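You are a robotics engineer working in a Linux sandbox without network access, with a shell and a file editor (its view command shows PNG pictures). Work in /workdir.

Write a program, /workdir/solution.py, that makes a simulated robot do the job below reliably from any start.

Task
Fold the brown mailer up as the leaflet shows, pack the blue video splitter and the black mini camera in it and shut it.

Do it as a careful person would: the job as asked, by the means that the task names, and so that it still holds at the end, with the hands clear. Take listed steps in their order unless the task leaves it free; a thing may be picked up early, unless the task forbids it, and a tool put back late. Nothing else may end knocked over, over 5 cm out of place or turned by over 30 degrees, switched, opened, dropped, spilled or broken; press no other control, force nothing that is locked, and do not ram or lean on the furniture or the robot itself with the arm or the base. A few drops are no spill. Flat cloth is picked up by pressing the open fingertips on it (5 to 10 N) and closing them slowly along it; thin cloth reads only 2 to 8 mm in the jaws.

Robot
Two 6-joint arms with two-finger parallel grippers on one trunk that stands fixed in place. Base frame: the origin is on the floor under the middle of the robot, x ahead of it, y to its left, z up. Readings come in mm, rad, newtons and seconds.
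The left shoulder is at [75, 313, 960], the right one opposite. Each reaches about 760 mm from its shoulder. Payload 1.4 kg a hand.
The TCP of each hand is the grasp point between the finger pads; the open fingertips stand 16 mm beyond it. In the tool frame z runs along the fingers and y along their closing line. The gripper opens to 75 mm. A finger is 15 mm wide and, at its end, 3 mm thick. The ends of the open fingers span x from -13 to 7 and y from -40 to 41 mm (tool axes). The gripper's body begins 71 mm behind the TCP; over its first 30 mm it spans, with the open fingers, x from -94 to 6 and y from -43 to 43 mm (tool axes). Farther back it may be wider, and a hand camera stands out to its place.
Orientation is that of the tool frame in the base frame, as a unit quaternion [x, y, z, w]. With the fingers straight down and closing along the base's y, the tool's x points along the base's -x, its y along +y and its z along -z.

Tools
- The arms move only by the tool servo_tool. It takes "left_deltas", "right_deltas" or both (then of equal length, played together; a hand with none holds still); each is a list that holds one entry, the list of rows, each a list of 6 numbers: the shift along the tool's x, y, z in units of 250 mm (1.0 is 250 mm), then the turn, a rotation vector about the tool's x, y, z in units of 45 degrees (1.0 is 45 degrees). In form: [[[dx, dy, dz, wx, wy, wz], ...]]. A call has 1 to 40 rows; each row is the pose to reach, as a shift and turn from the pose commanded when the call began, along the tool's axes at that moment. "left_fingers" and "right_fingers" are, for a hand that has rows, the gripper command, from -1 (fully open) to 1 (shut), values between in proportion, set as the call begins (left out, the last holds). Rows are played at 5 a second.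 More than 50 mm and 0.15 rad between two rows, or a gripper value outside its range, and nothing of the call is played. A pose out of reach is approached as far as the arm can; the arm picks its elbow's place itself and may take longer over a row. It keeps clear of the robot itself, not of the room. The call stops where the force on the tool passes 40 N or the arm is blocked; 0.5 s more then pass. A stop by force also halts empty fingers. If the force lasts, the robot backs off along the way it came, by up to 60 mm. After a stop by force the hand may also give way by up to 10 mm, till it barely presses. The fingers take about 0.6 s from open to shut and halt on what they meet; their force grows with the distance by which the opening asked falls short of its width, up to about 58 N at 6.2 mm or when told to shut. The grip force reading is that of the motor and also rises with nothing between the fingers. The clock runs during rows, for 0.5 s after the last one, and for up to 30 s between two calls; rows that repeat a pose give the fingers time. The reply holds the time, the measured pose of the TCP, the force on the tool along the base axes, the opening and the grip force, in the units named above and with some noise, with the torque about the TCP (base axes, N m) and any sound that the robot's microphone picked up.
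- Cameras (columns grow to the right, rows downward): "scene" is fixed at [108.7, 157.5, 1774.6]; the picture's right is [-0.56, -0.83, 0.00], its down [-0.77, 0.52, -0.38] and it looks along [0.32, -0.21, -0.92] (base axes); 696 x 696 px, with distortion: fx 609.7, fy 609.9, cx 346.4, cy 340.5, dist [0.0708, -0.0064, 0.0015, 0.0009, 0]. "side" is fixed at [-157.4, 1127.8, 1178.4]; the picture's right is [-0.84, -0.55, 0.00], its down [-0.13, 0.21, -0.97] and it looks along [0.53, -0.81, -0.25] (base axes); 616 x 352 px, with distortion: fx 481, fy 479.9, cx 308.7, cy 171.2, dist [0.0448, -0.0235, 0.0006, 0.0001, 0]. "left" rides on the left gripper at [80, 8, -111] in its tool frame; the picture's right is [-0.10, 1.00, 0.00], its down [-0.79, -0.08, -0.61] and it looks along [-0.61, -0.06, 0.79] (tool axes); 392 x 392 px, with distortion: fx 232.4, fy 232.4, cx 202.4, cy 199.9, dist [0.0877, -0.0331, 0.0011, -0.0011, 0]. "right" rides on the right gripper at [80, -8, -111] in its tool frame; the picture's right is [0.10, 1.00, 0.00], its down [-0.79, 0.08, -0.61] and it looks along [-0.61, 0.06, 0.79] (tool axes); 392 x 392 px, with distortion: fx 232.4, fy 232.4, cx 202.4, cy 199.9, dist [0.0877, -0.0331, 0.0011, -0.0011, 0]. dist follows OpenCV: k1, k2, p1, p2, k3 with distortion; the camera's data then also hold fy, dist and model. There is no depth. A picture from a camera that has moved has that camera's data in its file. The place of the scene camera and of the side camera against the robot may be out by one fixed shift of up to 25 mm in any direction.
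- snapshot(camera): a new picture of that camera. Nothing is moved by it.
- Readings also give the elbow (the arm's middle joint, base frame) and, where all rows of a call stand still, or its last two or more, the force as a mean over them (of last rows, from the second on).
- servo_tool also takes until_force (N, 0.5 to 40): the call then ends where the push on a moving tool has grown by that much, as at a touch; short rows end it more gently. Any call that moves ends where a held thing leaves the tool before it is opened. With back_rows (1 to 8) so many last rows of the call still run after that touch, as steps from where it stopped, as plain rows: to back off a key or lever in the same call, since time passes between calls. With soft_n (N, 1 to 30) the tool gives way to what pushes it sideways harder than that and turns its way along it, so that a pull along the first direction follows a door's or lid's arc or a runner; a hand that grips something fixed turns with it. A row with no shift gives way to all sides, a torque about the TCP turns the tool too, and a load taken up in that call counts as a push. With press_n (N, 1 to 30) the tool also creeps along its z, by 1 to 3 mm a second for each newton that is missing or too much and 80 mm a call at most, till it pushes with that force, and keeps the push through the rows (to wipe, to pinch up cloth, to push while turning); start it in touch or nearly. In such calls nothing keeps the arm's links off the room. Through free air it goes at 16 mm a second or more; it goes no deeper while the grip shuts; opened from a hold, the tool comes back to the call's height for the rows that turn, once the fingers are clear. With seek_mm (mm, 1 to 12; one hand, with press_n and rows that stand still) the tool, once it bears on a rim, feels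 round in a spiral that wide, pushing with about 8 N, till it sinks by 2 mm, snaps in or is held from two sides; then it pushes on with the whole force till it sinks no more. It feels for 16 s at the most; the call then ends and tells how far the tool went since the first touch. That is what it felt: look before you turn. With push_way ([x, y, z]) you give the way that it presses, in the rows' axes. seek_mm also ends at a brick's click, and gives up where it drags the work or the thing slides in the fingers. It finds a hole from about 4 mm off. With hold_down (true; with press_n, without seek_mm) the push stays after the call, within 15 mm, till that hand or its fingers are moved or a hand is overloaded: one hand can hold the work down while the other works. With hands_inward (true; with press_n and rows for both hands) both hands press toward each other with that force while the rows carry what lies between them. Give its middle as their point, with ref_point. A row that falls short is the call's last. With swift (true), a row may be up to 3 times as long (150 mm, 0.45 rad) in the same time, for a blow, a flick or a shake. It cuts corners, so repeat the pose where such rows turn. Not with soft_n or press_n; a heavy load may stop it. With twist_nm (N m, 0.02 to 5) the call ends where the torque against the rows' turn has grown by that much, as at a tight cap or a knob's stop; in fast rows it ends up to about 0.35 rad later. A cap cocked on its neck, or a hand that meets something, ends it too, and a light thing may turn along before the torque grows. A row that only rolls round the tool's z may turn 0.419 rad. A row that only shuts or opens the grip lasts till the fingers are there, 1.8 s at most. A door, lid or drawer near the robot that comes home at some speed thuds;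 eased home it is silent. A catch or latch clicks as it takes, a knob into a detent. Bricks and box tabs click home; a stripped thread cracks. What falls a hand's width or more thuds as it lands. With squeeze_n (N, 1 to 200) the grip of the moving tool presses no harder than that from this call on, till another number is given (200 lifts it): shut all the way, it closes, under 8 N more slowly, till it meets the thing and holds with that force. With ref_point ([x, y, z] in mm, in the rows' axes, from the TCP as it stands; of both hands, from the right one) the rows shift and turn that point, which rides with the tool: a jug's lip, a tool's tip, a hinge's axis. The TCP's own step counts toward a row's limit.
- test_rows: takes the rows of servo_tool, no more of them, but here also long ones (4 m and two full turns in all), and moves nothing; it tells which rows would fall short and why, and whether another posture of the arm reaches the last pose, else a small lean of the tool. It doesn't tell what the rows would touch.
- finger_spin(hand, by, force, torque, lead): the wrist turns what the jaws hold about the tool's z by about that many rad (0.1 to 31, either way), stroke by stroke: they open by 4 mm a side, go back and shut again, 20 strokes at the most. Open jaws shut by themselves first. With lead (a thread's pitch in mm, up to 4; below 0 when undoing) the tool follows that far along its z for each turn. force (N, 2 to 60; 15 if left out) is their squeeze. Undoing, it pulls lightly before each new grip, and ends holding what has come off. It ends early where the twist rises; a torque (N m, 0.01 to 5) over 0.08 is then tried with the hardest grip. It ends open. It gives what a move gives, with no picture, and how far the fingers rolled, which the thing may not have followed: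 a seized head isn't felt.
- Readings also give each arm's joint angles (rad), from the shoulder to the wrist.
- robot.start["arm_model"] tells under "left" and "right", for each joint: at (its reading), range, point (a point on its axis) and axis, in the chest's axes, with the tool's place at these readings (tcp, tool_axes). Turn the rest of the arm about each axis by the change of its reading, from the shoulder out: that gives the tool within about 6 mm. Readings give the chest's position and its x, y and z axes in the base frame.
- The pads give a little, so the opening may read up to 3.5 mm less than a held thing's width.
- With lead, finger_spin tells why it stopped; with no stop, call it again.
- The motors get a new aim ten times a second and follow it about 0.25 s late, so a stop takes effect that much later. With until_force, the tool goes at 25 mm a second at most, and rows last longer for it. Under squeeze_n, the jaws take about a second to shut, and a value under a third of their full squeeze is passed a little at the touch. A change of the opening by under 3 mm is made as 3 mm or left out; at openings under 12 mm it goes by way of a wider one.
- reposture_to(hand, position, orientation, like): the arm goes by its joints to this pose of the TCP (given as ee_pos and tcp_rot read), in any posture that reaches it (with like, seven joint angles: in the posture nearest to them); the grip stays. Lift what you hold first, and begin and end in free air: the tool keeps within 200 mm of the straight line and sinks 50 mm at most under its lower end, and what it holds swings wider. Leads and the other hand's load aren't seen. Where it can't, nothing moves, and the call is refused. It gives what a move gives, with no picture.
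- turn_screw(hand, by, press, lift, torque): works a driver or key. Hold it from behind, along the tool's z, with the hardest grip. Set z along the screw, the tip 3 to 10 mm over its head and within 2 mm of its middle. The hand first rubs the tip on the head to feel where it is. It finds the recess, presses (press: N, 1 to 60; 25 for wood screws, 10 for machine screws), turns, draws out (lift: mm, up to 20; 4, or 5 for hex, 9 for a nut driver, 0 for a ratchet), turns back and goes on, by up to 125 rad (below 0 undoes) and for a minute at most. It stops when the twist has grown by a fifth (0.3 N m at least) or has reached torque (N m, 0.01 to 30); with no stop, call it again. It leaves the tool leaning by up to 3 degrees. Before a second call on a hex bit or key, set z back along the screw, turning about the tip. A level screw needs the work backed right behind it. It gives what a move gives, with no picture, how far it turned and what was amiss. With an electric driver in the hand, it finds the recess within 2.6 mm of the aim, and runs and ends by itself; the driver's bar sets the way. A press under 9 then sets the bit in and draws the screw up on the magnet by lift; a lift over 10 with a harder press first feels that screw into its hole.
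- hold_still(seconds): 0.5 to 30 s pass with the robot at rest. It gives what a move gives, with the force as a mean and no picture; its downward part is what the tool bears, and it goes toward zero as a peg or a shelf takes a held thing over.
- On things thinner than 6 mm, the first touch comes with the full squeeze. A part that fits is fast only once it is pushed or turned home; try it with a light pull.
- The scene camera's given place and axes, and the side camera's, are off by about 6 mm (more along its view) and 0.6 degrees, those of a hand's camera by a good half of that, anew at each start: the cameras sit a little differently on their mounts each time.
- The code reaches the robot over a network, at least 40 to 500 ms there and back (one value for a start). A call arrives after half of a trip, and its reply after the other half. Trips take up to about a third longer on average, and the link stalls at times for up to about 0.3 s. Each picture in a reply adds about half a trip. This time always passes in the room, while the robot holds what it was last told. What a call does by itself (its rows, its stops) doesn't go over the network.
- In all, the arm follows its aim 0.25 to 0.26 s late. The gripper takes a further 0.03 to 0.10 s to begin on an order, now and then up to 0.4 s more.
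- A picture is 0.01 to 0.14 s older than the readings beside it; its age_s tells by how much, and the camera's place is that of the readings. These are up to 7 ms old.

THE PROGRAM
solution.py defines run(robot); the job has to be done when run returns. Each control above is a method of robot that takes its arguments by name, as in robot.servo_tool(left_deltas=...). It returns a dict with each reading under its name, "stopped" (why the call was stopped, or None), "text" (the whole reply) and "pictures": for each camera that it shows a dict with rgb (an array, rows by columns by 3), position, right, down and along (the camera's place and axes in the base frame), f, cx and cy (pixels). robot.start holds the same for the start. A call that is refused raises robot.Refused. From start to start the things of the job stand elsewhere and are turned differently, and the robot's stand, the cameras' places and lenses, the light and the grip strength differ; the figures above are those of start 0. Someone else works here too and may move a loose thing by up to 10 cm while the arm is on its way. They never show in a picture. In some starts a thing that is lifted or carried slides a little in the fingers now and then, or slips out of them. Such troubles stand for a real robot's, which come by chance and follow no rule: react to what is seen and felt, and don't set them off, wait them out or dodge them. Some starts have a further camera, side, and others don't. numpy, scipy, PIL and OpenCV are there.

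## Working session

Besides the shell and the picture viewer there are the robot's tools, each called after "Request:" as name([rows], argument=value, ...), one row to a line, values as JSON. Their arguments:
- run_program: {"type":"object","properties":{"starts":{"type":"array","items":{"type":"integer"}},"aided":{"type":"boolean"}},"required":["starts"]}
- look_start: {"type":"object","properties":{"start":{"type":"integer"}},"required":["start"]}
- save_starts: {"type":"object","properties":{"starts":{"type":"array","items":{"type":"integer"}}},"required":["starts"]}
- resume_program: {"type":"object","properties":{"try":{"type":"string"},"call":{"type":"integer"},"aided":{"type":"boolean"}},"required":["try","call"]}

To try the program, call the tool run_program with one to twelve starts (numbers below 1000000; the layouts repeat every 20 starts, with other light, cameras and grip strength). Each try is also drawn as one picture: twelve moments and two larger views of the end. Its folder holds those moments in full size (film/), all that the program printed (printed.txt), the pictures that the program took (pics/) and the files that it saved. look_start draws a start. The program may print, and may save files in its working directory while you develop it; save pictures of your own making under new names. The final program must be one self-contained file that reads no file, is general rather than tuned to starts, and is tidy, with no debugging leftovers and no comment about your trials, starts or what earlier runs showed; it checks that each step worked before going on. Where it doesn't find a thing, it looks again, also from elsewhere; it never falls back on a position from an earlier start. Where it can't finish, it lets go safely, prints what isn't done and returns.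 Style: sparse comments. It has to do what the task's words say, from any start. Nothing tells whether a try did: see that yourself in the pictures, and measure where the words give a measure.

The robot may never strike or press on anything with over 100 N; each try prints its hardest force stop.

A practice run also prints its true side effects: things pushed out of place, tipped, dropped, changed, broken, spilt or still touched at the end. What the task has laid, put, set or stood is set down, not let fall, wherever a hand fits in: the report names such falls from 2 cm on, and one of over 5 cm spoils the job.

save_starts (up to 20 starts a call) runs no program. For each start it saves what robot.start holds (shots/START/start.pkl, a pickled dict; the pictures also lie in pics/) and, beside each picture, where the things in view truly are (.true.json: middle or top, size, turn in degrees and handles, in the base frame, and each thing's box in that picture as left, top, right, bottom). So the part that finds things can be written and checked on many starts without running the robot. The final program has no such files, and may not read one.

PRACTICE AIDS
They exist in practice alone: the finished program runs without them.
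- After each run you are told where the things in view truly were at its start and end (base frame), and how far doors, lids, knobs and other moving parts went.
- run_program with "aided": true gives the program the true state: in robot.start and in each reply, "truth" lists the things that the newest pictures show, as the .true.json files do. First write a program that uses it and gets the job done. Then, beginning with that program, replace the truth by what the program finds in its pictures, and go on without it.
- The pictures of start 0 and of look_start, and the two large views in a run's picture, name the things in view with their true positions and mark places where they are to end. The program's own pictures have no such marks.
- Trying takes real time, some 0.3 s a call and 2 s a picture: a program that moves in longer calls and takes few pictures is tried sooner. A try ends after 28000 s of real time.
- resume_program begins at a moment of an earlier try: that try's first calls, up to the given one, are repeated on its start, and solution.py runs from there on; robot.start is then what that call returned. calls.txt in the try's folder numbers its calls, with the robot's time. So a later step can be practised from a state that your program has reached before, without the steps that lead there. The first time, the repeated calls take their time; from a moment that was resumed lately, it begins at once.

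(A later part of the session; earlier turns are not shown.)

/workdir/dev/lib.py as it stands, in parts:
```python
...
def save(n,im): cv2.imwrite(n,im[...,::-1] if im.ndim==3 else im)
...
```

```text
truly, at the start (base frame, mm): brown mailer middle [355.0, 16.0, 741.0], turned -100.0 degrees; blue video splitter middle [595.0, -207.0, 750.0], turned -154.0 degrees; brown mailer inside top [359.0, 15.0, 743.0], turned -100.0 degrees; black mini camera middle [574.0, 293.0, 751.0], turned -54.0 degrees; folded work shorts middle [408.0, 528.0, 764.0], turned -89.0 degrees; folded work shorts middle [402.0, 519.0, 748.0], turned -91.0 degrees; top tool cabinet drawer middle [551.0, -650.0, 872.0], slid to 0.0 (shut 0.0, open 375.0); brown mailer right inner wall middle [317.0, -197.0, 741.0], turned to 0.0 degrees (shut 90.0, open 0.0); brown mailer right wall top middle [323.0, -161.0, 741.0], turned to 0.0 degrees (shut 90.0, open 0.0); brown mailer right back ear middle [422.0, -130.0, 741.0], turned to 0.0 degrees (shut 90.0, open 0.0); second tool cabinet drawer middle [551.0, -650.0, 779.0], slid to 0.0 (shut 0.0, open 375.0); brown mailer right lid wing middle [515.0, -138.0, 741.0], turned to 0.0 degrees (shut 90.0, open 0.0); brown mailer right outer wall middle [330.0, -124.0, 741.0], turned to -0.0 degrees (shut 90.0, open 0.0); brown mailer left inner wall middle [394.0, 229.0, 741.0], turned to 0.0 degrees (shut 90.0, open 0.0); brown mailer left wall top middle [387.0, 193.0, 741.0], turned to 0.0 degrees (shut 90.0, open 0.0); brown mailer right front ear middle [242.0, -97.0, 741.0], turned to -0.0 degrees (shut 90.0, open 0.0)
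truly, at the end (base frame, mm): brown mailer middle [381.0, 66.0, 741.0], turned -88.0 degrees; blue video splitter middle [401.0, 42.0, 753.0], turned -88.0 degrees; brown mailer inside top [385.0, 66.0, 743.0], turned -88.0 degrees; black mini camera middle [397.0, 124.0, 754.0], turned -90.0 degrees; folded work shorts middle [408.0, 528.0, 764.0], turned -89.0 degrees; folded work shorts middle [402.0, 519.0, 748.0], turned -91.0 degrees; top tool cabinet drawer middle [551.0, -650.0, 872.0], slid to 0.0 (shut 0.0, open 375.0); brown mailer left wall top middle [379.0, 171.0, 810.0], turned to 88.8 degrees (shut 90.0, open 0.0); brown mailer left front ear middle [346.0, 170.0, 774.0], turned to 89.6 degrees (shut 90.0, open 0.0); brown mailer left outer wall middle [378.0, 174.0, 776.0], turned to 89.6 degrees (shut 90.0, open 0.0); brown mailer left inner wall middle [379.0, 167.0, 776.0], turned to 90.6 degrees (shut 90.0, open 0.0); brown mailer left lid wing middle [380.0, 163.0, 782.0], turned to 89.1 degrees (shut 90.0, open 0.0); brown mailer left back ear middle [411.0, 172.0, 774.0], turned to 89.5 degrees (shut 90.0, open 0.0); second tool cabinet drawer middle [551.0, -650.0, 779.0], slid to 0.0 (shut 0.0, open 375.0)
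truly, parts that move: top tool cabinet drawer slides from 0 (shut) to 375 (open) mm: 0 at the start, 0 to 0 on the way, 0 at the end; brown mailer right inner wall turns from 90 (shut) to 0 (open) degrees: 0 at the start, 0 to 110.9 on the way, 87.6 at the end; brown mailer right wall top turns from 90 (shut) to 0 (open) degrees: 0 at the start, 0 to 98.2 on the way, 92.8 at the end; brown mailer right back ear turns from 90 (shut) to 0 (open) degrees: 0 at the start, 0 to 172 on the way, 89.5 at the end; second tool cabinet drawer slides from 0 (shut) to 375 (open) mm: 0 at the start, 0 to 0 on the way, 0 at the end; brown mailer right lid wing turns from 90 (shut) to 0 (open) degrees: 0 at the start, -3.7 to 107.3 on the way, 88.1 at the end; brown mailer right outer wall turns from 90 (shut) to 0 (open) degrees: -0 at the start, -0.2 to 90.4 on the way, 89.6 at the end; brown mailer left inner wall turns from 90 (shut) to 0 (open) degrees: 0 at the start, 0 to 107.5 on the way, 90.6 at the end
The mailer is packed and shut.

start 2005: the program ran to its end; ended at 600 s after 351 calls; force stops 0; side effects: none; picture: runs/057_start2005/film.png
truly, at the start (base frame, mm): brown mailer middle [359.0, 89.0, 741.0], turned -111.0 degrees; blue video splitter middle [594.0, -208.0, 750.0], turned 28.0 degrees; brown mailer inside top [363.0, 88.0, 743.0], turned -111.0 degrees; black mini camera middle [640.0, 243.0, 751.0], turned 33.0 degrees; folded work shorts middle [408.0, 528.0, 764.0], turned -89.0 degrees; folded work shorts middle [402.0, 519.0, 748.0], turned -91.0 degrees; top tool cabinet drawer middle [551.0, -650.0, 872.0], slid to 0.0 (shut 0.0, open 375.0); second tool cabinet drawer middle [551.0, -650.0, 779.0], slid to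 0.0 (shut 0.0, open 375.0); brown mailer left inner wall middle [437.0, 291.0, 741.0], turned to 0.0 degrees (shut 90.0, open 0.0); third tool cabinet drawer middle [551.0, -650.0, 685.0], slid to 0.0 (shut 0.0, open 375.0); brown mailer left front ear middle [321.0, 245.0, 741.0], turned to -0.0 degrees (shut 90.0, open 0.0); brown mailer left wall top middle [424.0, 257.0, 741.0], turned to 0.0 degrees (shut 90.0, open 0.0); brown mailer left outer wall middle [410.0, 222.0, 741.0], turned to -0.0 degrees (shut 90.0, open 0.0); brown mailer right inner wall middle [282.0, -113.0, 741.0], turned to 0.0 degrees (shut 90.0, open 0.0); fourth tool cabinet drawer middle [551.0, -650.0, 592.0], slid to 0.0 (shut 0.0, open 375.0)
truly, at the end (base frame, mm): brown mailer middle [390.0, 65.0, 741.0], turned -89.0 degrees; blue video splitter middle [408.0, 43.0, 753.0], turned 92.0 degrees; brown mailer inside top [394.0, 65.0, 743.0], turned -89.0 degrees; black mini camera middle [406.0, 123.0, 754.0], turned 179.0 degrees; folded work shorts middle [408.0, 528.0, 764.0], turned -89.0 degrees; folded work shorts middle [402.0, 519.0, 748.0], turned -91.0 degrees; top tool cabinet drawer middle [551.0, -650.0, 872.0], slid to 0.0 (shut 0.0, open 375.0); brown mailer left wall top middle [389.0, 170.0, 810.0], turned to 88.4 degrees (shut 90.0, open 0.0); brown mailer left front ear middle [356.0, 169.0, 774.0], turned to 89.5 degrees (shut 90.0, open 0.0); brown mailer left outer wall middle [389.0, 173.0, 776.0], turned to 89.6 degrees (shut 90.0, open 0.0); brown mailer left inner wall middle [389.0, 166.0, 776.0], turned to 91.0 degrees (shut 90.0, open 0.0); brown mailer left lid wing middle [390.0, 162.0, 782.0], turned to 89.1 degrees (shut 90.0, open 0.0); brown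 mailer left back ear middle [421.0, 170.0, 774.0], turned to 89.5 degrees (shut 90.0, open 0.0); second tool cabinet drawer middle [551.0, -650.0, 779.0], slid to 0.0 (shut 0.0, open 375.0)
truly, parts that move: top tool cabinet drawer slides from 0 (shut) to 375 (open) mm: 0 at the start, 0 to 0 on the way, 0 at the end; second tool cabinet drawer slides from 0 (shut) to 375 (open) mm: 0 at the start, 0 to 0 on the way, 0 at the end; brown mailer left inner wall turns from 90 (shut) to 0 (open) degrees: 0 at the start, 0 to 106 on the way, 91 at the end; third tool cabinet drawer slides from 0 (shut) to 375 (open) mm: 0 at the start, 0 to 0 on the way, 0 at the end; brown mailer left front ear turns from 90 (shut) to 0 (open) degrees: -0 at the start, -77.5 to 172 on the way, 89.5 at the end; brown mailer left wall top turns from 90 (shut) to 0 (open) degrees: 0 at the start, 0 to 97.9 on the way, 88.4 at the end; brown mailer left outer wall turns from 90 (shut) to 0 (open) degrees: -0 at the start, -0.1 to 90.4 on the way, 89.6 at the end; brown mailer right inner wall turns from 90 (shut) to 0 (open) degrees: 0 at the start, 0 to 110.7 on the way, 90.7 at the end
The mailer is packed and shut.

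start 2006: the program ran to its end; ended at 621 s after 349 calls; force stops 1, the hardest at 40 N; side effects: none; picture: runs/057_start2006/film.png
truly, at the start (base frame, mm): brown mailer middle [325.0, 32.0, 741.0], turned -86.0 degrees; blue video splitter middle [462.0, -241.0, 750.0], turned 16.0 degrees; brown mailer inside top [329.0, 32.0, 743.0], turned -86.0 degrees; black mini camera middle [497.0, 252.0, 751.0], turned -82.0 degrees; brown mailer left outer wall middle [315.0, 174.0, 741.0], turned to -0.0 degrees (shut 90.0, open 0.0); brown mailer left back ear middle [407.0, 169.0, 741.0], turned to 0.0 degrees (shut 90.0, open 0.0); brown mailer left wall top middle [312.0, 211.0, 741.0], turned to 0.0 degrees (shut 90.0, open 0.0); brown mailer left inner wall middle [309.0, 248.0, 741.0], turned to 0.0 degrees (shut 90.0, open 0.0); brown mailer left front ear middle [224.0, 156.0, 741.0], turned to -0.0 degrees (shut 90.0, open 0.0); brown mailer left lid wing middle [500.0, 167.0, 741.0], turned to 0.0 degrees (shut 90.0, open 0.0); brown mailer back wall middle [418.0, 38.0, 741.0], turned to -0.0 degrees (shut 90.0, open 0.0); brown mailer front wall middle [232.0, 25.0, 741.0], turned to 0.0 degrees (shut 90.0, open 0.0); brown mailer lid middle [509.0, 45.0, 741.0], turned to -0.0 degrees (shut 90.0, open 0.0); brown mailer tuck flap middle [596.0, 51.0, 741.0], turned to -0.0 degrees (shut 90.0, open 0.0); brown mailer right inner wall middle [341.0, -184.0, 741.0], turned to 0.0 degrees (shut 90.0, open 0.0); brown mailer right back ear middle [426.0, -93.0, 741.0], turned to 0.0 degrees (shut 90.0, open 0.0)
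truly, at the end (base frame, mm): brown mailer middle [386.0, 24.0, 741.0], turned -90.0 degrees; blue video splitter middle [404.0, -1.0, 753.0], turned 89.0 degrees; brown mailer inside top [390.0, 24.0, 743.0], turned -90.0 degrees; black mini camera middle [403.0, 82.0, 754.0], turned 180.0 degrees; folded work shorts middle [358.0, 478.0, 764.0], turned -89.0 degrees; folded work shorts middle [352.0, 469.0, 748.0], turned -91.0 degrees; top tool cabinet drawer middle [501.0, -700.0, 872.0], slid to 0.0 (shut 0.0, open 375.0); brown mailer left wall top middle [386.0, 129.0, 810.0], turned to 88.5 degrees (shut 90.0, open 0.0); second tool cabinet drawer middle [501.0, -700.0, 779.0], slid to 0.0 (shut 0.0, open 375.0); brown mailer left front ear middle [353.0, 129.0, 774.0], turned to 89.5 degrees (shut 90.0, open 0.0); brown mailer left outer wall middle [386.0, 133.0, 776.0], turned to 89.6 degrees (shut 90.0, open 0.0)
truly, parts that move: brown mailer left outer wall turns from 90 (shut) to 0 (open) degrees: -0 at the start, -0 to 90.4 on the way, 89.6 at the end; brown mailer left back ear turns from 90 (shut) to 0 (open) degrees: 0 at the start, 0 to 172 on the way, 89.5 at the end; brown mailer left wall top turns from 90 (shut) to 0 (open) degrees: 0 at the start, 0 to 97.8 on the way, 88.5 at the end; brown mailer left inner wall turns from 90 (shut) to 0 (open) degrees: 0 at the start, 0 to 109.3 on the way, 90.7 at the end; brown mailer left front ear turns from 90 (shut) to 0 (open) degrees: -0 at the start, -76.7 to 172 on the way, 89.5 at the end; brown mailer left lid wing turns from 90 (shut) to 0 (open) degrees: 0 at the start, -1.4 to 107.9 on the way, 89.1 at the end; brown mailer back wall turns from 90 (shut) to 0 (open) degrees: -0 at the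 start, -0 to 91.1 on the way, 91 at the end; brown mailer front wall turns from 90 (shut) to 0 (open) degrees: 0 at the start, 0 to 160.8 on the way, 89.4 at the end
The mailer is packed and shut.

start 2009: the program ran to its end; ended at 744 s after 387 calls; force stops 0; side effects: none; picture: runs/057_start2009/film.png
truly, at the start (base frame, mm): brown mailer middle [308.0, -63.0, 741.0], turned -76.0 degrees; blue video splitter middle [556.0, -280.0, 750.0], turned -16.0 degrees; brown mailer inside top [312.0, -62.0, 743.0], turned -76.0 degrees; black mini camera middle [437.0, 182.0, 751.0], turned 137.0 degrees; brown mailer left outer wall middle [273.0, 75.0, 741.0], turned to -0.0 degrees (shut 90.0, open 0.0); brown mailer left wall top middle [263.0, 111.0, 741.0], turned to 0.0 degrees (shut 90.0, open 0.0); brown mailer left front ear middle [187.0, 41.0, 741.0], turned to -0.0 degrees (shut 90.0, open 0.0); brown mailer left inner wall middle [254.0, 147.0, 741.0], turned to 0.0 degrees (shut 90.0, open 0.0); brown mailer left back ear middle [364.0, 87.0, 741.0], turned to 0.0 degrees (shut 90.0, open 0.0); brown mailer front wall middle [218.0, -86.0, 741.0], turned to 0.0 degrees (shut 90.0, open 0.0); brown mailer back wall middle [398.0, -40.0, 741.0], turned to -0.0 degrees (shut 90.0, open 0.0); brown mailer left lid wing middle [456.0, 102.0, 741.0], turned to 0.0 degrees (shut 90.0, open 0.0); top tool cabinet drawer middle [501.0, -750.0, 872.0], slid to 0.0 (shut 0.0, open 375.0); brown mailer lid middle [487.0, -17.0, 741.0], turned to -0.0 degrees (shut 90.0, open 0.0); second tool cabinet drawer middle [501.0, -750.0, 779.0], slid to 0.0 (shut 0.0, open 375.0); brown mailer right outer wall middle [344.0, -201.0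, 741.0], turned to -0.0 degrees (shut 90.0, open 0.0)
truly, at the end (base frame, mm): brown mailer middle [373.0, -21.0, 741.0], turned -91.0 degrees; blue video splitter middle [393.0, -49.0, 753.0], turned 90.0 degrees; brown mailer inside top [377.0, -21.0, 743.0], turned -91.0 degrees; black mini camera middle [392.0, 34.0, 754.0], turned 178.0 degrees; folded work shorts middle [358.0, 428.0, 764.0], turned -89.0 degrees; folded work shorts middle [352.0, 419.0, 748.0], turned -91.0 degrees; brown mailer right wall top middle [372.0, -126.0, 809.0], turned to 94.2 degrees (shut 90.0, open 0.0); top tool cabinet drawer middle [501.0, -750.0, 872.0], slid to 0.0 (shut 0.0, open 375.0); brown mailer right front ear middle [339.0, -126.0, 774.0], turned to 89.5 degrees (shut 90.0, open 0.0); brown mailer right outer wall middle [372.0, -129.0, 776.0], turned to 89.6 degrees (shut 90.0, open 0.0)
truly, parts that move: brown mailer left outer wall turns from 90 (shut) to 0 (open) degrees: -0 at the start, -0 to 90.4 on the way, 89.6 at the end; brown mailer left wall top turns from 90 (shut) to 0 (open) degrees: 0 at the start, 0 to 98 on the way, 87.8 at the end; brown mailer left front ear turns from 90 (shut) to 0 (open) degrees: -0 at the start, -76.5 to 172 on the way, 89.5 at the end; brown mailer left inner wall turns from 90 (shut) to 0 (open) degrees: 0 at the start, 0 to 107.1 on the way, 91.5 at the end; brown mailer left back ear turns from 90 (shut) to 0 (open) degrees: 0 at the start, 0 to 172 on the way, 89.5 at the end; brown mailer front wall turns from 90 (shut) to 0 (open) degrees: 0 at the start, 0 to 160.8 on the way, 89.4 at the end; brown mailer back wall turns from 90 (shut) to 0 (open) degrees: -0 at the start, -0 to 91.5 on the way, 91 at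 the end; brown mailer left lid wing turns from 90 (shut) to 0 (open) degrees: 0 at the start, -1.5 to 108.8 on the way, 89.1 at the end
The mailer is packed and shut.

start 2011: the program ran to its end; ended at 612 s after 363 calls; force stops 0; side effects: none; picture: runs/057_start2011/film.png
truly, at the start (base frame, mm): brown mailer middle [290.0, -87.0, 741.0], turned -80.0 degrees; blue video splitter middle [498.0, -282.0, 750.0], turned -8.0 degrees; brown mailer inside top [294.0, -86.0, 743.0], turned -80.0 degrees; black mini camera middle [403.0, 159.0, 751.0], turned 109.0 degrees; folded work shorts middle [358.0, 428.0, 764.0], turned -89.0 degrees; folded work shorts middle [352.0, 419.0, 748.0], turned -91.0 degrees; brown mailer right inner wall middle [329.0, -300.0, 741.0], turned to 0.0 degrees (shut 90.0, open 0.0); brown mailer right wall top middle [323.0, -264.0, 741.0], turned to 0.0 degrees (shut 90.0, open 0.0); brown mailer left inner wall middle [251.0, 126.0, 741.0], turned to 0.0 degrees (shut 90.0, open 0.0); brown mailer right front ear middle [224.0, -233.0, 741.0], turned to -0.0 degrees (shut 90.0, open 0.0); top tool cabinet drawer middle [501.0, -750.0, 872.0], slid to 0.0 (shut 0.0, open 375.0); brown mailer right outer wall middle [316.0, -227.0, 741.0], turned to -0.0 degrees (shut 90.0, open 0.0); brown mailer left wall top middle [257.0, 90.0, 741.0], turned to 0.0 degrees (shut 90.0, open 0.0); second tool cabinet drawer middle [501.0, -750.0, 779.0], slid to 0.0 (shut 0.0, open 375.0); brown mailer left back ear middle [356.0, 59.0, 741.0], turned to 0.0 degrees (shut 90.0, open 0.0); brown mailer left outer wall middle [264.0, 53.0, 741.0], turned to -0.0 degrees (shut 90.0, open 0.0)
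truly, at the end (base frame, mm): brown mailer middle [395.0, -18.0, 741.0], turned -93.0 degrees; blue video splitter middle [412.0, -46.0, 753.0], turned 88.0 degrees; brown mailer inside top [399.0, -18.0, 743.0], turned -93.0 degrees; black mini camera middle [413.0, 42.0, 754.0], turned 87.0 degrees; folded work shorts middle [358.0, 428.0, 764.0], turned -89.0 degrees; folded work shorts middle [352.0, 419.0, 748.0], turned -91.0 degrees; top tool cabinet drawer middle [501.0, -750.0, 872.0], slid to 0.0 (shut 0.0, open 375.0)
truly, parts that move: brown mailer right inner wall turns from 90 (shut) to 0 (open) degrees: 0 at the start, 0 to 107.6 on the way, 89 at the end; brown mailer right wall top turns from 90 (shut) to 0 (open) degrees: 0 at the start, 0 to 98 on the way, 91.4 at the end; brown mailer left inner wall turns from 90 (shut) to 0 (open) degrees: 0 at the start, 0 to 106.9 on the way, 89.8 at the end; brown mailer right front ear turns from 90 (shut) to 0 (open) degrees: -0 at the start, -75.6 to 172 on the way, 89.6 at the end; top tool cabinet drawer slides from 0 (shut) to 375 (open) mm: 0 at the start, 0 to 0 on the way, 0 at the end; brown mailer right outer wall turns from 90 (shut) to 0 (open) degrees: -0 at the start, -0 to 90.4 on the way, 89.6 at the end; brown mailer left wall top turns from 90 (shut) to 0 (open) degrees: 0 at the start, 0 to 97.7 on the way, 89.4 at the end; second tool cabinet drawer slides from 0 (shut) to 375 (open) mm: 0 at the start, 0 to 0 on the way, 0 at the end
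The mailer is packed and shut.

start 2012: the program ran to its end; ended at 781 s after 364 calls; force stops 0; side effects: none; picture: runs/057_start2012/film.png
truly, at the start (base frame, mm): brown mailer middle [329.0, 77.0, 741.0], turned -100.0 degrees; blue video splitter middle [557.0, -145.0, 750.0], turned 21.0 degrees; brown mailer inside top [332.0, 76.0, 743.0], turned -100.0 degrees; black mini camera middle [498.0, 303.0, 751.0], turned 96.0 degrees; top tool cabinet drawer middle [501.0, -600.0, 872.0], slid to 0.0 (shut 0.0, open 375.0); folded work shorts middle [358.0, 578.0, 764.0], turned -89.0 degrees; folded work shorts middle [352.0, 569.0, 748.0], turned -91.0 degrees; second tool cabinet drawer middle [501.0, -600.0, 779.0], slid to 0.0 (shut 0.0, open 375.0); brown mailer right inner wall middle [290.0, -136.0, 741.0], turned to 0.0 degrees (shut 90.0, open 0.0); brown mailer left inner wall middle [367.0, 290.0, 741.0], turned to 0.0 degrees (shut 90.0, open 0.0); third tool cabinet drawer middle [501.0, -600.0, 685.0], slid to 0.0 (shut 0.0, open 375.0); brown mailer right wall top middle [297.0, -100.0, 741.0], turned to 0.0 degrees (shut 90.0, open 0.0); brown mailer left front ear middle [262.0, 222.0, 741.0], turned to -0.0 degrees (shut 90.0, open 0.0); brown mailer left wall top middle [360.0, 254.0, 741.0], turned to 0.0 degrees (shut 90.0, open 0.0); brown mailer left outer wall middle [354.0, 217.0, 741.0], turned to -0.0 degrees (shut 90.0, open 0.0); brown mailer right outer wall middle [303.0, -63.0, 741.0], turned to -0.0 degrees (shut 90.0, open 0.0)
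truly, at the end (base frame, mm): brown mailer middle [368.0, 93.0, 741.0], turned -84.0 degrees; blue video splitter middle [388.0, 72.0, 753.0], turned 96.0 degrees; brown mailer inside top [372.0, 94.0, 743.0], turned -84.0 degrees; black mini camera middle [378.0, 154.0, 754.0], turned 96.0 degrees; folded work shorts middle [358.0, 578.0, 764.0], turned -89.0 degrees; folded work shorts middle [352.0, 569.0, 748.0], turned -91.0 degrees; top tool cabinet drawer middle [501.0, -600.0, 872.0], slid to 0.0 (shut 0.0, open 375.0); brown mailer left wall top middle [358.0, 198.0, 810.0], turned to 87.5 degrees (shut 90.0, open 0.0); brown mailer left front ear middle [325.0, 195.0, 774.0], turned to 89.5 degrees (shut 90.0, open 0.0); brown mailer left outer wall middle [357.0, 201.0, 776.0], turned to 89.6 degrees (shut 90.0, open 0.0); brown mailer left inner wall middle [358.0, 194.0, 776.0], turned to 91.9 degrees (shut 90.0, open 0.0); brown mailer left lid wing middle [360.0, 190.0, 782.0], turned to 89.1 degrees (shut 90.0, open 0.0); second tool cabinet drawer middle [501.0, -600.0, 779.0], slid to 0.0 (shut 0.0, open 375.0); brown mailer left back ear middle [389.0, 201.0, 774.0], turned to 89.5 degrees (shut 90.0, open 0.0)
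truly, parts that move: top tool cabinet drawer slides from 0 (shut) to 375 (open) mm: 0 at the start, 0 to 0 on the way, 0 at the end; second tool cabinet drawer slides from 0 (shut) to 375 (open) mm: 0 at the start, 0 to 0 on the way, 0 at the end; brown mailer right inner wall turns from 90 (shut) to 0 (open) degrees: 0 at the start, 0 to 111.9 on the way, 91.8 at the end; brown mailer left inner wall turns from 90 (shut) to 0 (open) degrees: 0 at the start, 0 to 106.3 on the way, 91.9 at the end; third tool cabinet drawer slides from 0 (shut) to 375 (open) mm: 0 at the start, 0 to 0 on the way, 0 at the end; brown mailer right wall top turns from 90 (shut) to 0 (open) degrees: 0 at the start, 0 to 98.1 on the way, 88.6 at the end; brown mailer left front ear turns from 90 (shut) to 0 (open) degrees: -0 at the start, -78 to 172 on the way, 89.5 at the end; brown mailer left wall top turns from 90 (shut) to 0 (open) degrees: 0 at the start, 0 to 97.4 on the way, 87.5 at the end
The mailer is packed and shut.

start 2014: the program ran to its end; ended at 724 s after 348 calls; force stops 0; side effects: none; picture: runs/057_start2014/film.png
truly, at the start (base frame, mm): brown mailer middle [342.0, 9.0, 741.0], turned -75.0 degrees; blue video splitter middle [620.0, -125.0, 750.0], turned 54.0 degrees; brown mailer inside top [345.0, 10.0, 743.0], turned -75.0 degrees; black mini camera middle [486.0, 288.0, 751.0], turned 45.0 degrees; brown mailer right front ear middle [287.0, -141.0, 741.0], turned to -0.0 degrees (shut 90.0, open 0.0); brown mailer right outer wall middle [378.0, -128.0, 741.0], turned to -0.0 degrees (shut 90.0, open 0.0); brown mailer right wall top middle [388.0, -165.0, 741.0], turned to 0.0 degrees (shut 90.0, open 0.0); brown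 mailer front wall middle [252.0, -15.0, 741.0], turned to 0.0 degrees (shut 90.0, open 0.0); brown mailer right inner wall middle [397.0, -200.0, 741.0], turned to 0.0 degrees (shut 90.0, open 0.0); brown mailer right back ear middle [464.0, -94.0, 741.0], turned to 0.0 degrees (shut 90.0, open 0.0); brown mailer back wall middle [432.0, 33.0, 741.0], turned to -0.0 degrees (shut 90.0, open 0.0); folded work shorts middle [408.0, 578.0, 764.0], turned -89.0 degrees; folded work shorts middle [402.0, 569.0, 748.0], turned -91.0 degrees; brown mailer left front ear middle [219.0, 113.0, 741.0], turned to -0.0 degrees (shut 90.0, open 0.0); brown mailer right lid wing middle [552.0, -61.0, 741.0], turned to 0.0 degrees (shut 90.0, open 0.0); brown mailer left outer wall middle [305.0, 147.0, 741.0], turned to -0.0 degrees (shut 90.0, open 0.0)
truly, at the end (base frame, mm): brown mailer middle [360.0, 108.0, 741.0], turned -90.0 degrees; blue video splitter middle [379.0, 87.0, 753.0], turned 91.0 degrees; brown mailer inside top [364.0, 108.0, 743.0], turned -90.0 degrees; black mini camera middle [376.0, 168.0, 754.0], turned -1.0 degrees; folded work shorts middle [408.0, 578.0, 764.0], turned -89.0 degrees; folded work shorts middle [402.0, 569.0, 748.0], turned -91.0 degrees; brown mailer left wall top middle [361.0, 213.0, 810.0], turned to 86.9 degrees (shut 90.0, open 0.0); brown mailer left front ear middle [328.0, 213.0, 774.0], turned to 89.5 degrees (shut 90.0, open 0.0); brown mailer left outer wall middle [361.0, 216.0, 776.0], turned to 89.6 degrees (shut 90.0, open 0.0); brown mailer left inner wall middle [361.0, 209.0, 776.0], turned to 92.5 degrees (shut 90.0, open 0.0); brown mailer left lid wing middle [362.0, 205.0, 782.0], turned to 89.1 degrees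 (shut 90.0, open 0.0); brown mailer left back ear middle [393.0, 213.0, 774.0], turned to 89.5 degrees (shut 90.0, open 0.0); top tool cabinet drawer middle [551.0, -600.0, 872.0], slid to 0.0 (shut 0.0, open 375.0); brown mailer front wall middle [301.0, 108.0, 775.0], turned to 89.3 degrees (shut 90.0, open 0.0); brown mailer tuck flap middle [304.0, 108.0, 774.0], turned to 88.3 degrees (shut 90.0, open 0.0); second tool cabinet drawer middle [551.0, -600.0, 779.0], slid to 0.0 (shut 0.0, open 375.0)
truly, parts that move: brown mailer right front ear turns from 90 (shut) to 0 (open) degrees: -0 at the start, -77.7 to 172 on the way, 89.8 at the end; brown mailer right outer wall turns from 90 (shut) to 0 (open) degrees: -0 at the start, -0 to 90.4 on the way, 89.6 at the end; brown mailer right wall top turns from 90 (shut) to 0 (open) degrees: 0 at the start, 0 to 97.8 on the way, 89.3 at the end; brown mailer front wall turns from 90 (shut) to 0 (open) degrees: 0 at the start, 0 to 161.1 on the way, 89.3 at the end; brown mailer right inner wall turns from 90 (shut) to 0 (open) degrees: 0 at the start, 0 to 112.5 on the way, 91 at the end; brown mailer right back ear turns from 90 (shut) to 0 (open) degrees: 0 at the start, 0 to 172 on the way, 89.8 at the end; brown mailer back wall turns from 90 (shut) to 0 (open) degrees: -0 at the start, -0.1 to 91.1 on the way, 91 at the end; brown mailer left front ear turns from 90 (shut) to 0 (open) degrees: -0 at the start, -77.7 to 172 on the way, 89.5 at the end
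The mailer is packed and shut.

start 2015: the program ran to its end; ended at 555 s after 340 calls; force stops 1, the hardest at 40 N; side effects: none; picture: runs/057_start2015/film.png
truly, at the start (base frame, mm): brown mailer middle [331.0, 102.0, 741.0], turned -71.0 degrees; blue video splitter middle [534.0, -201.0, 750.0], turned -43.0 degrees; brown mailer inside top [335.0, 104.0, 743.0], turned -71.0 degrees; black mini camera middle [622.0, 301.0, 751.0], turned -115.0 degrees; brown mailer left outer wall middle [284.0, 237.0, 741.0], turned to -0.0 degrees (shut 90.0, open 0.0); brown mailer left wall top middle [272.0, 272.0, 741.0], turned to 0.0 degrees (shut 90.0, open 0.0); brown mailer left back ear middle [375.0, 256.0, 741.0], turned to 0.0 degrees (shut 90.0, open 0.0); brown mailer left inner wall middle [260.0, 307.0, 741.0], turned to 0.0 degrees (shut 90.0, open 0.0); brown mailer left front ear middle [201.0, 196.0, 741.0], turned to -0.0 degrees (shut 90.0, open 0.0); brown mailer back wall middle [419.0, 133.0, 741.0], turned to -0.0 degrees (shut 90.0, open 0.0); brown mailer left lid wing middle [465.0, 278.0, 741.0], turned to 0.0 degrees (shut 90.0, open 0.0); brown mailer front wall middle [243.0, 72.0, 741.0], turned to 0.0 degrees (shut 90.0, open 0.0); brown mailer lid middle [505.0, 163.0, 741.0], turned to -0.0 degrees (shut 90.0, open 0.0); top tool cabinet drawer middle [501.0, -650.0, 872.0], slid to 0.0 (shut 0.0, open 375.0); second tool cabinet drawer middle [501.0, -650.0, 779.0], slid to 0.0 (shut 0.0, open 375.0); brown mailer right back ear middle [461.0, 8.0, 741.0], turned to 0.0 degrees (shut 90.0, open 0.0)
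truly, at the end (base frame, mm): brown mailer middle [390.0, 67.0, 741.0], turned -90.0 degrees; blue video splitter middle [409.0, 44.0, 753.0], turned 89.0 degrees; brown mailer inside top [394.0, 67.0, 743.0], turned -90.0 degrees; black mini camera middle [407.0, 123.0, 754.0], turned 178.0 degrees; folded work shorts middle [358.0, 528.0, 764.0], turned -89.0 degrees; folded work shorts middle [352.0, 519.0, 748.0], turned -91.0 degrees; top tool cabinet drawer middle [501.0, -650.0, 872.0], slid to 0.0 (shut 0.0, open 375.0); brown mailer left wall top middle [390.0, 172.0, 810.0], turned to 88.7 degrees (shut 90.0, open 0.0); brown mailer left front ear middle [357.0, 172.0, 774.0], turned to 89.5 degrees (shut 90.0, open 0.0); brown mailer left outer wall middle [390.0, 176.0, 776.0], turned to 89.6 degrees (shut 90.0, open 0.0); brown mailer left inner wall middle [390.0, 169.0, 776.0], turned to 90.7 degrees (shut 90.0, open 0.0); brown mailer left lid wing middle [391.0, 165.0, 782.0], turned to 89.1 degrees (shut 90.0, open 0.0); second tool cabinet drawer middle [501.0, -650.0, 779.0], slid to 0.0 (shut 0.0, open 375.0); brown mailer left back ear middle [422.0, 172.0, 774.0], turned to 89.5 degrees (shut 90.0, open 0.0)
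truly, parts that move: brown mailer left outer wall turns from 90 (shut) to 0 (open) degrees: -0 at the start, -0 to 90.4 on the way, 89.6 at the end; brown mailer left wall top turns from 90 (shut) to 0 (open) degrees: 0 at the start, 0 to 97.9 on the way, 88.7 at the end; brown mailer left back ear turns from 90 (shut) to 0 (open) degrees: 0 at the start, 0 to 172 on the way, 89.5 at the end; brown mailer left inner wall turns from 90 (shut) to 0 (open) degrees: 0 at the start, 0 to 110 on the way, 90.7 at the end; brown mailer left front ear turns from 90 (shut) to 0 (open) degrees: -0 at the start, -76.3 to 172 on the way, 89.5 at the end; brown mailer back wall turns from 90 (shut) to 0 (open) degrees: -0 at the start, -0 to 91.5 on the way, 91.1 at the end; brown mailer left lid wing turns from 90 (shut) to 0 (open) degrees: 0 at the start, -1 to 106.5 on the way, 89.1 at the end; brown mailer front wall turns from 90 (shut) to 0 (open) degrees: 0 at the start, 0 to 160.7 on the way, 89.3 at the end
The mailer is packed and shut.
```

```bash
cd /workdir; ls runs/057_start2001 runs/057_start2001/film
```

```text
runs/057_start2001:
calls.txt
film
film.png
pics
printed.txt
solution.py

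runs/057_start2001/film:
00_0s.png
01_28s.png
02_56s.png
03_94s.png
04_137s.png
05_194s.png
06_242s.png
07_325s.png
08_450s.png
09_541s.png
10_606s.png
11_669s.png
```

View /workdir/runs/057_start2011/film.png

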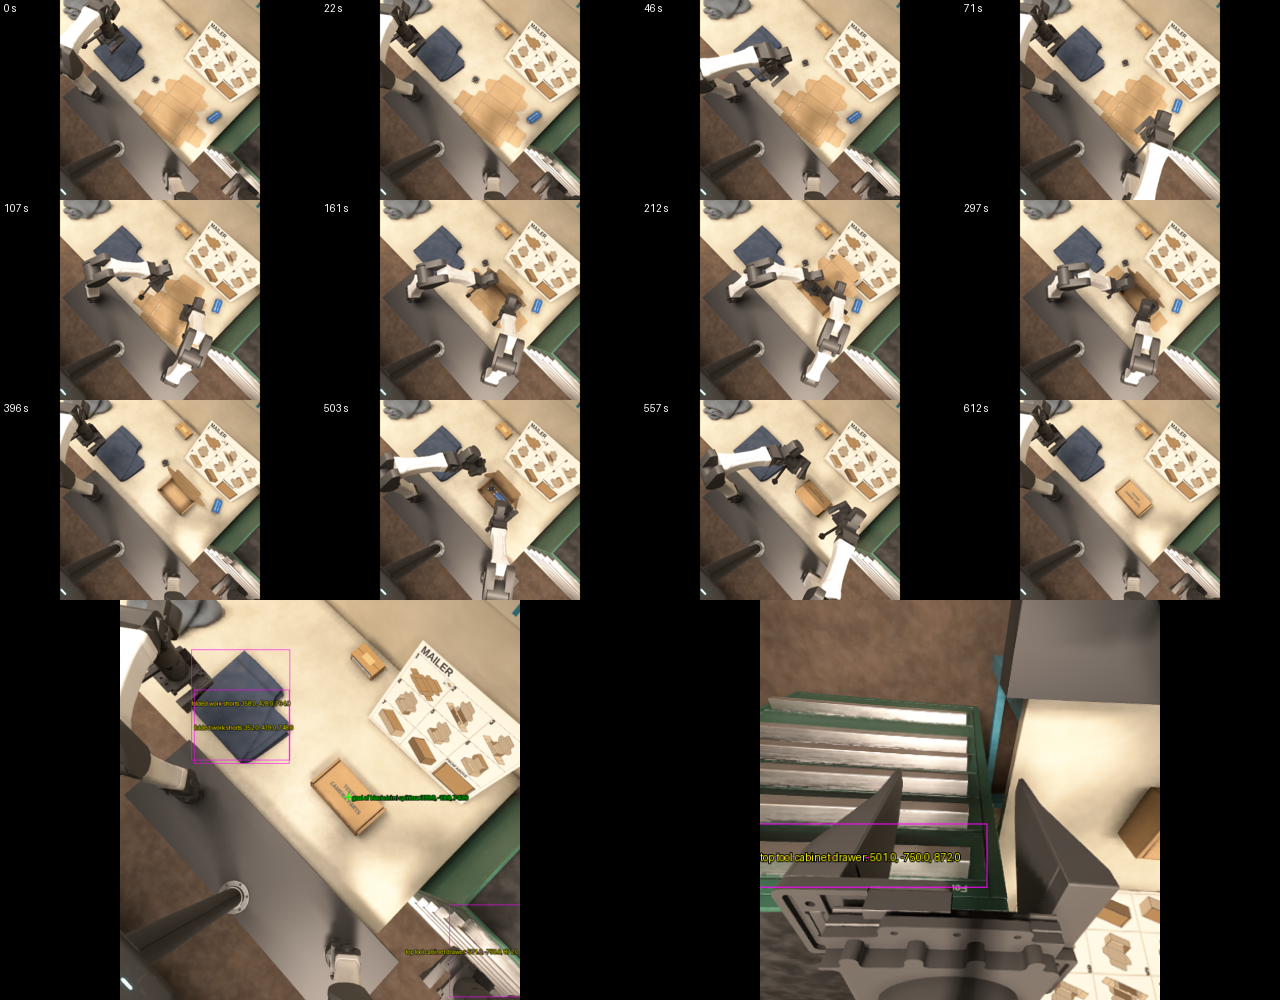

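```bash
cd /workdir; cat > dev/ends.py <<'EOF'
import sys,glob,os
from PIL import Image,ImageDraw
runs=sorted(glob.glob(f'/workdir/runs/{sys.argv[1]}_*')); W=260
im=Image.new('RGB',(W*6,W*((len(runs)+2)//3)))
for i,d in enumerate(runs):
    r=sorted(glob.glob(d+'/pics/*_right.png'))[-1]; s=sorted(glob.glob(d+'/pics/*_scene.png'))[-1]
    a=Image.open(r).convert('RGB').resize((W,W)); b=Image.open(s).convert('RGB').crop((220,170,520,470)).resize((W,W))
    ImageDraw.Draw(a).text((4,4),os.path.basename(d)[9:]+' '+os.path.basename(r),fill=(0,255,0))
    im.paste(a,(i%3*2*W,i//3*W)); im.paste(b,(i%3*2*W+W,i//3*W))
im.save('/tmp/ends.png')
EOF
python3 dev/ends.py 057; for s in 2006 2015; do grep -n -i "stop" runs/057_start$s/calls.txt | head -5; done
```

```text
(no output)
```

View /tmp/ends.png

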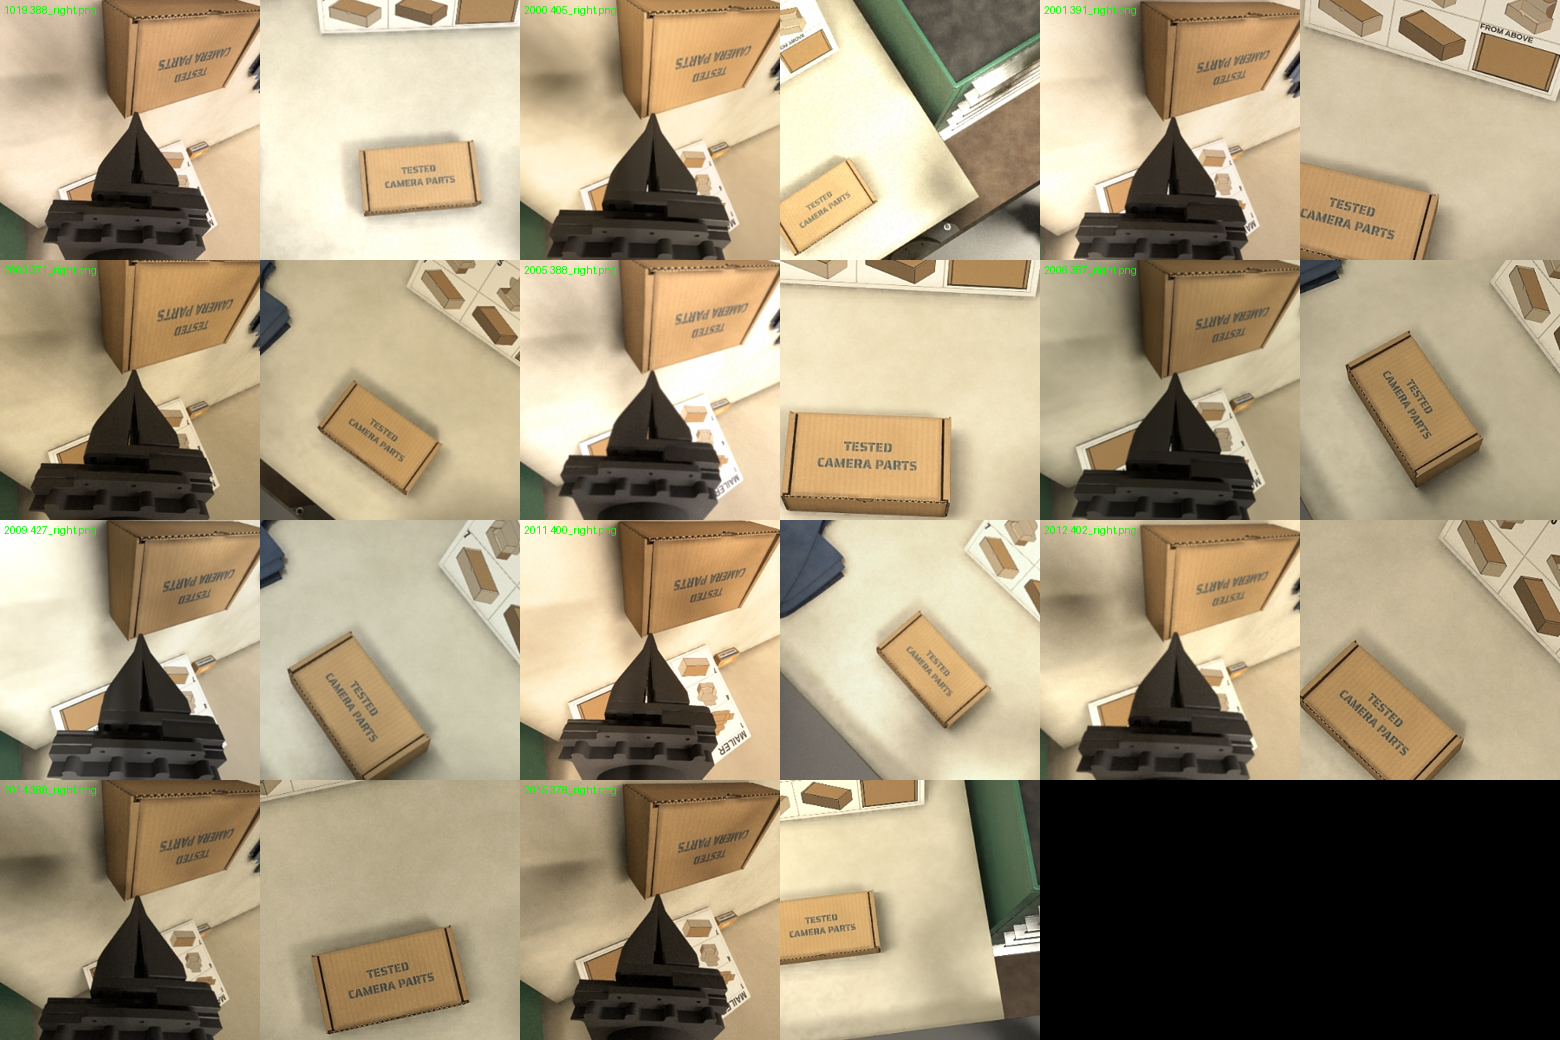

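```bash
cd /workdir; head -c 1200 runs/057_start2006/calls.txt; echo; awk '{print length}' runs/057_start2006/calls.txt | sort -n | tail -1; grep -n -i "force\|halt\|block" runs/057_start2006/calls.txt | head; cat runs/057_start2006/printed.txt
```

```text
1 2.7 s servo_tool
2 2.9 s snapshot
3 3.2 s snapshot
4 7.0 s servo_tool
5 8.9 s servo_tool
6 10.2 s hold_still
7 10.4 s snapshot
8 11.7 s servo_tool
9 13.8 s servo_tool
10 15.7 s servo_tool
11 17.0 s hold_still
12 17.1 s snapshot
13 19.1 s servo_tool
14 21.4 s servo_tool
15 23.3 s servo_tool
16 25.6 s servo_tool
17 25.8 s snapshot
18 26.6 s snapshot
19 28.9 s servo_tool
20 31.2 s servo_tool
21 32.5 s hold_still
22 32.7 s snapshot
23 35.5 s servo_tool
24 37.4 s servo_tool
25 38.9 s servo_tool
26 40.5 s servo_tool
27 42.8 s servo_tool
28 44.3 s servo_tool
29 46.1 s servo_tool
30 47.3 s servo_tool
31 49.8 s servo_tool
32 52.1 s servo_tool
33 52.2 s snapshot
34 54.6 s servo_tool
35 59.5 s servo_tool
36 61.2 s servo_tool
37 62.5 s hold_still
38 62.6 s snapshot
39 64.1 s servo_tool
40 65.4 s servo_tool
41 67.3 s servo_tool
42 69.4 s servo_tool
43 71.3 s servo_tool
44 72.6 s hold_still
45 72.8 s snapshot
46 80.1 s servo_tool
47 82.0 s servo_tool
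48 83.3 s hold_still
49 83.5 s snapshot
50 87.4 s servo_tool
51 89.1 s servo_tool
52 90.4 s hold_still
53 90.6 s snapshot
54 92.0 s servo_tool
55 93.4 s servo_tool
56 95.2 s servo_tool
57 97.3 s servo_tool
58 99.0 s servo_tool
59 100.3 s hold_stil
22
The mailer is packed and shut.
```

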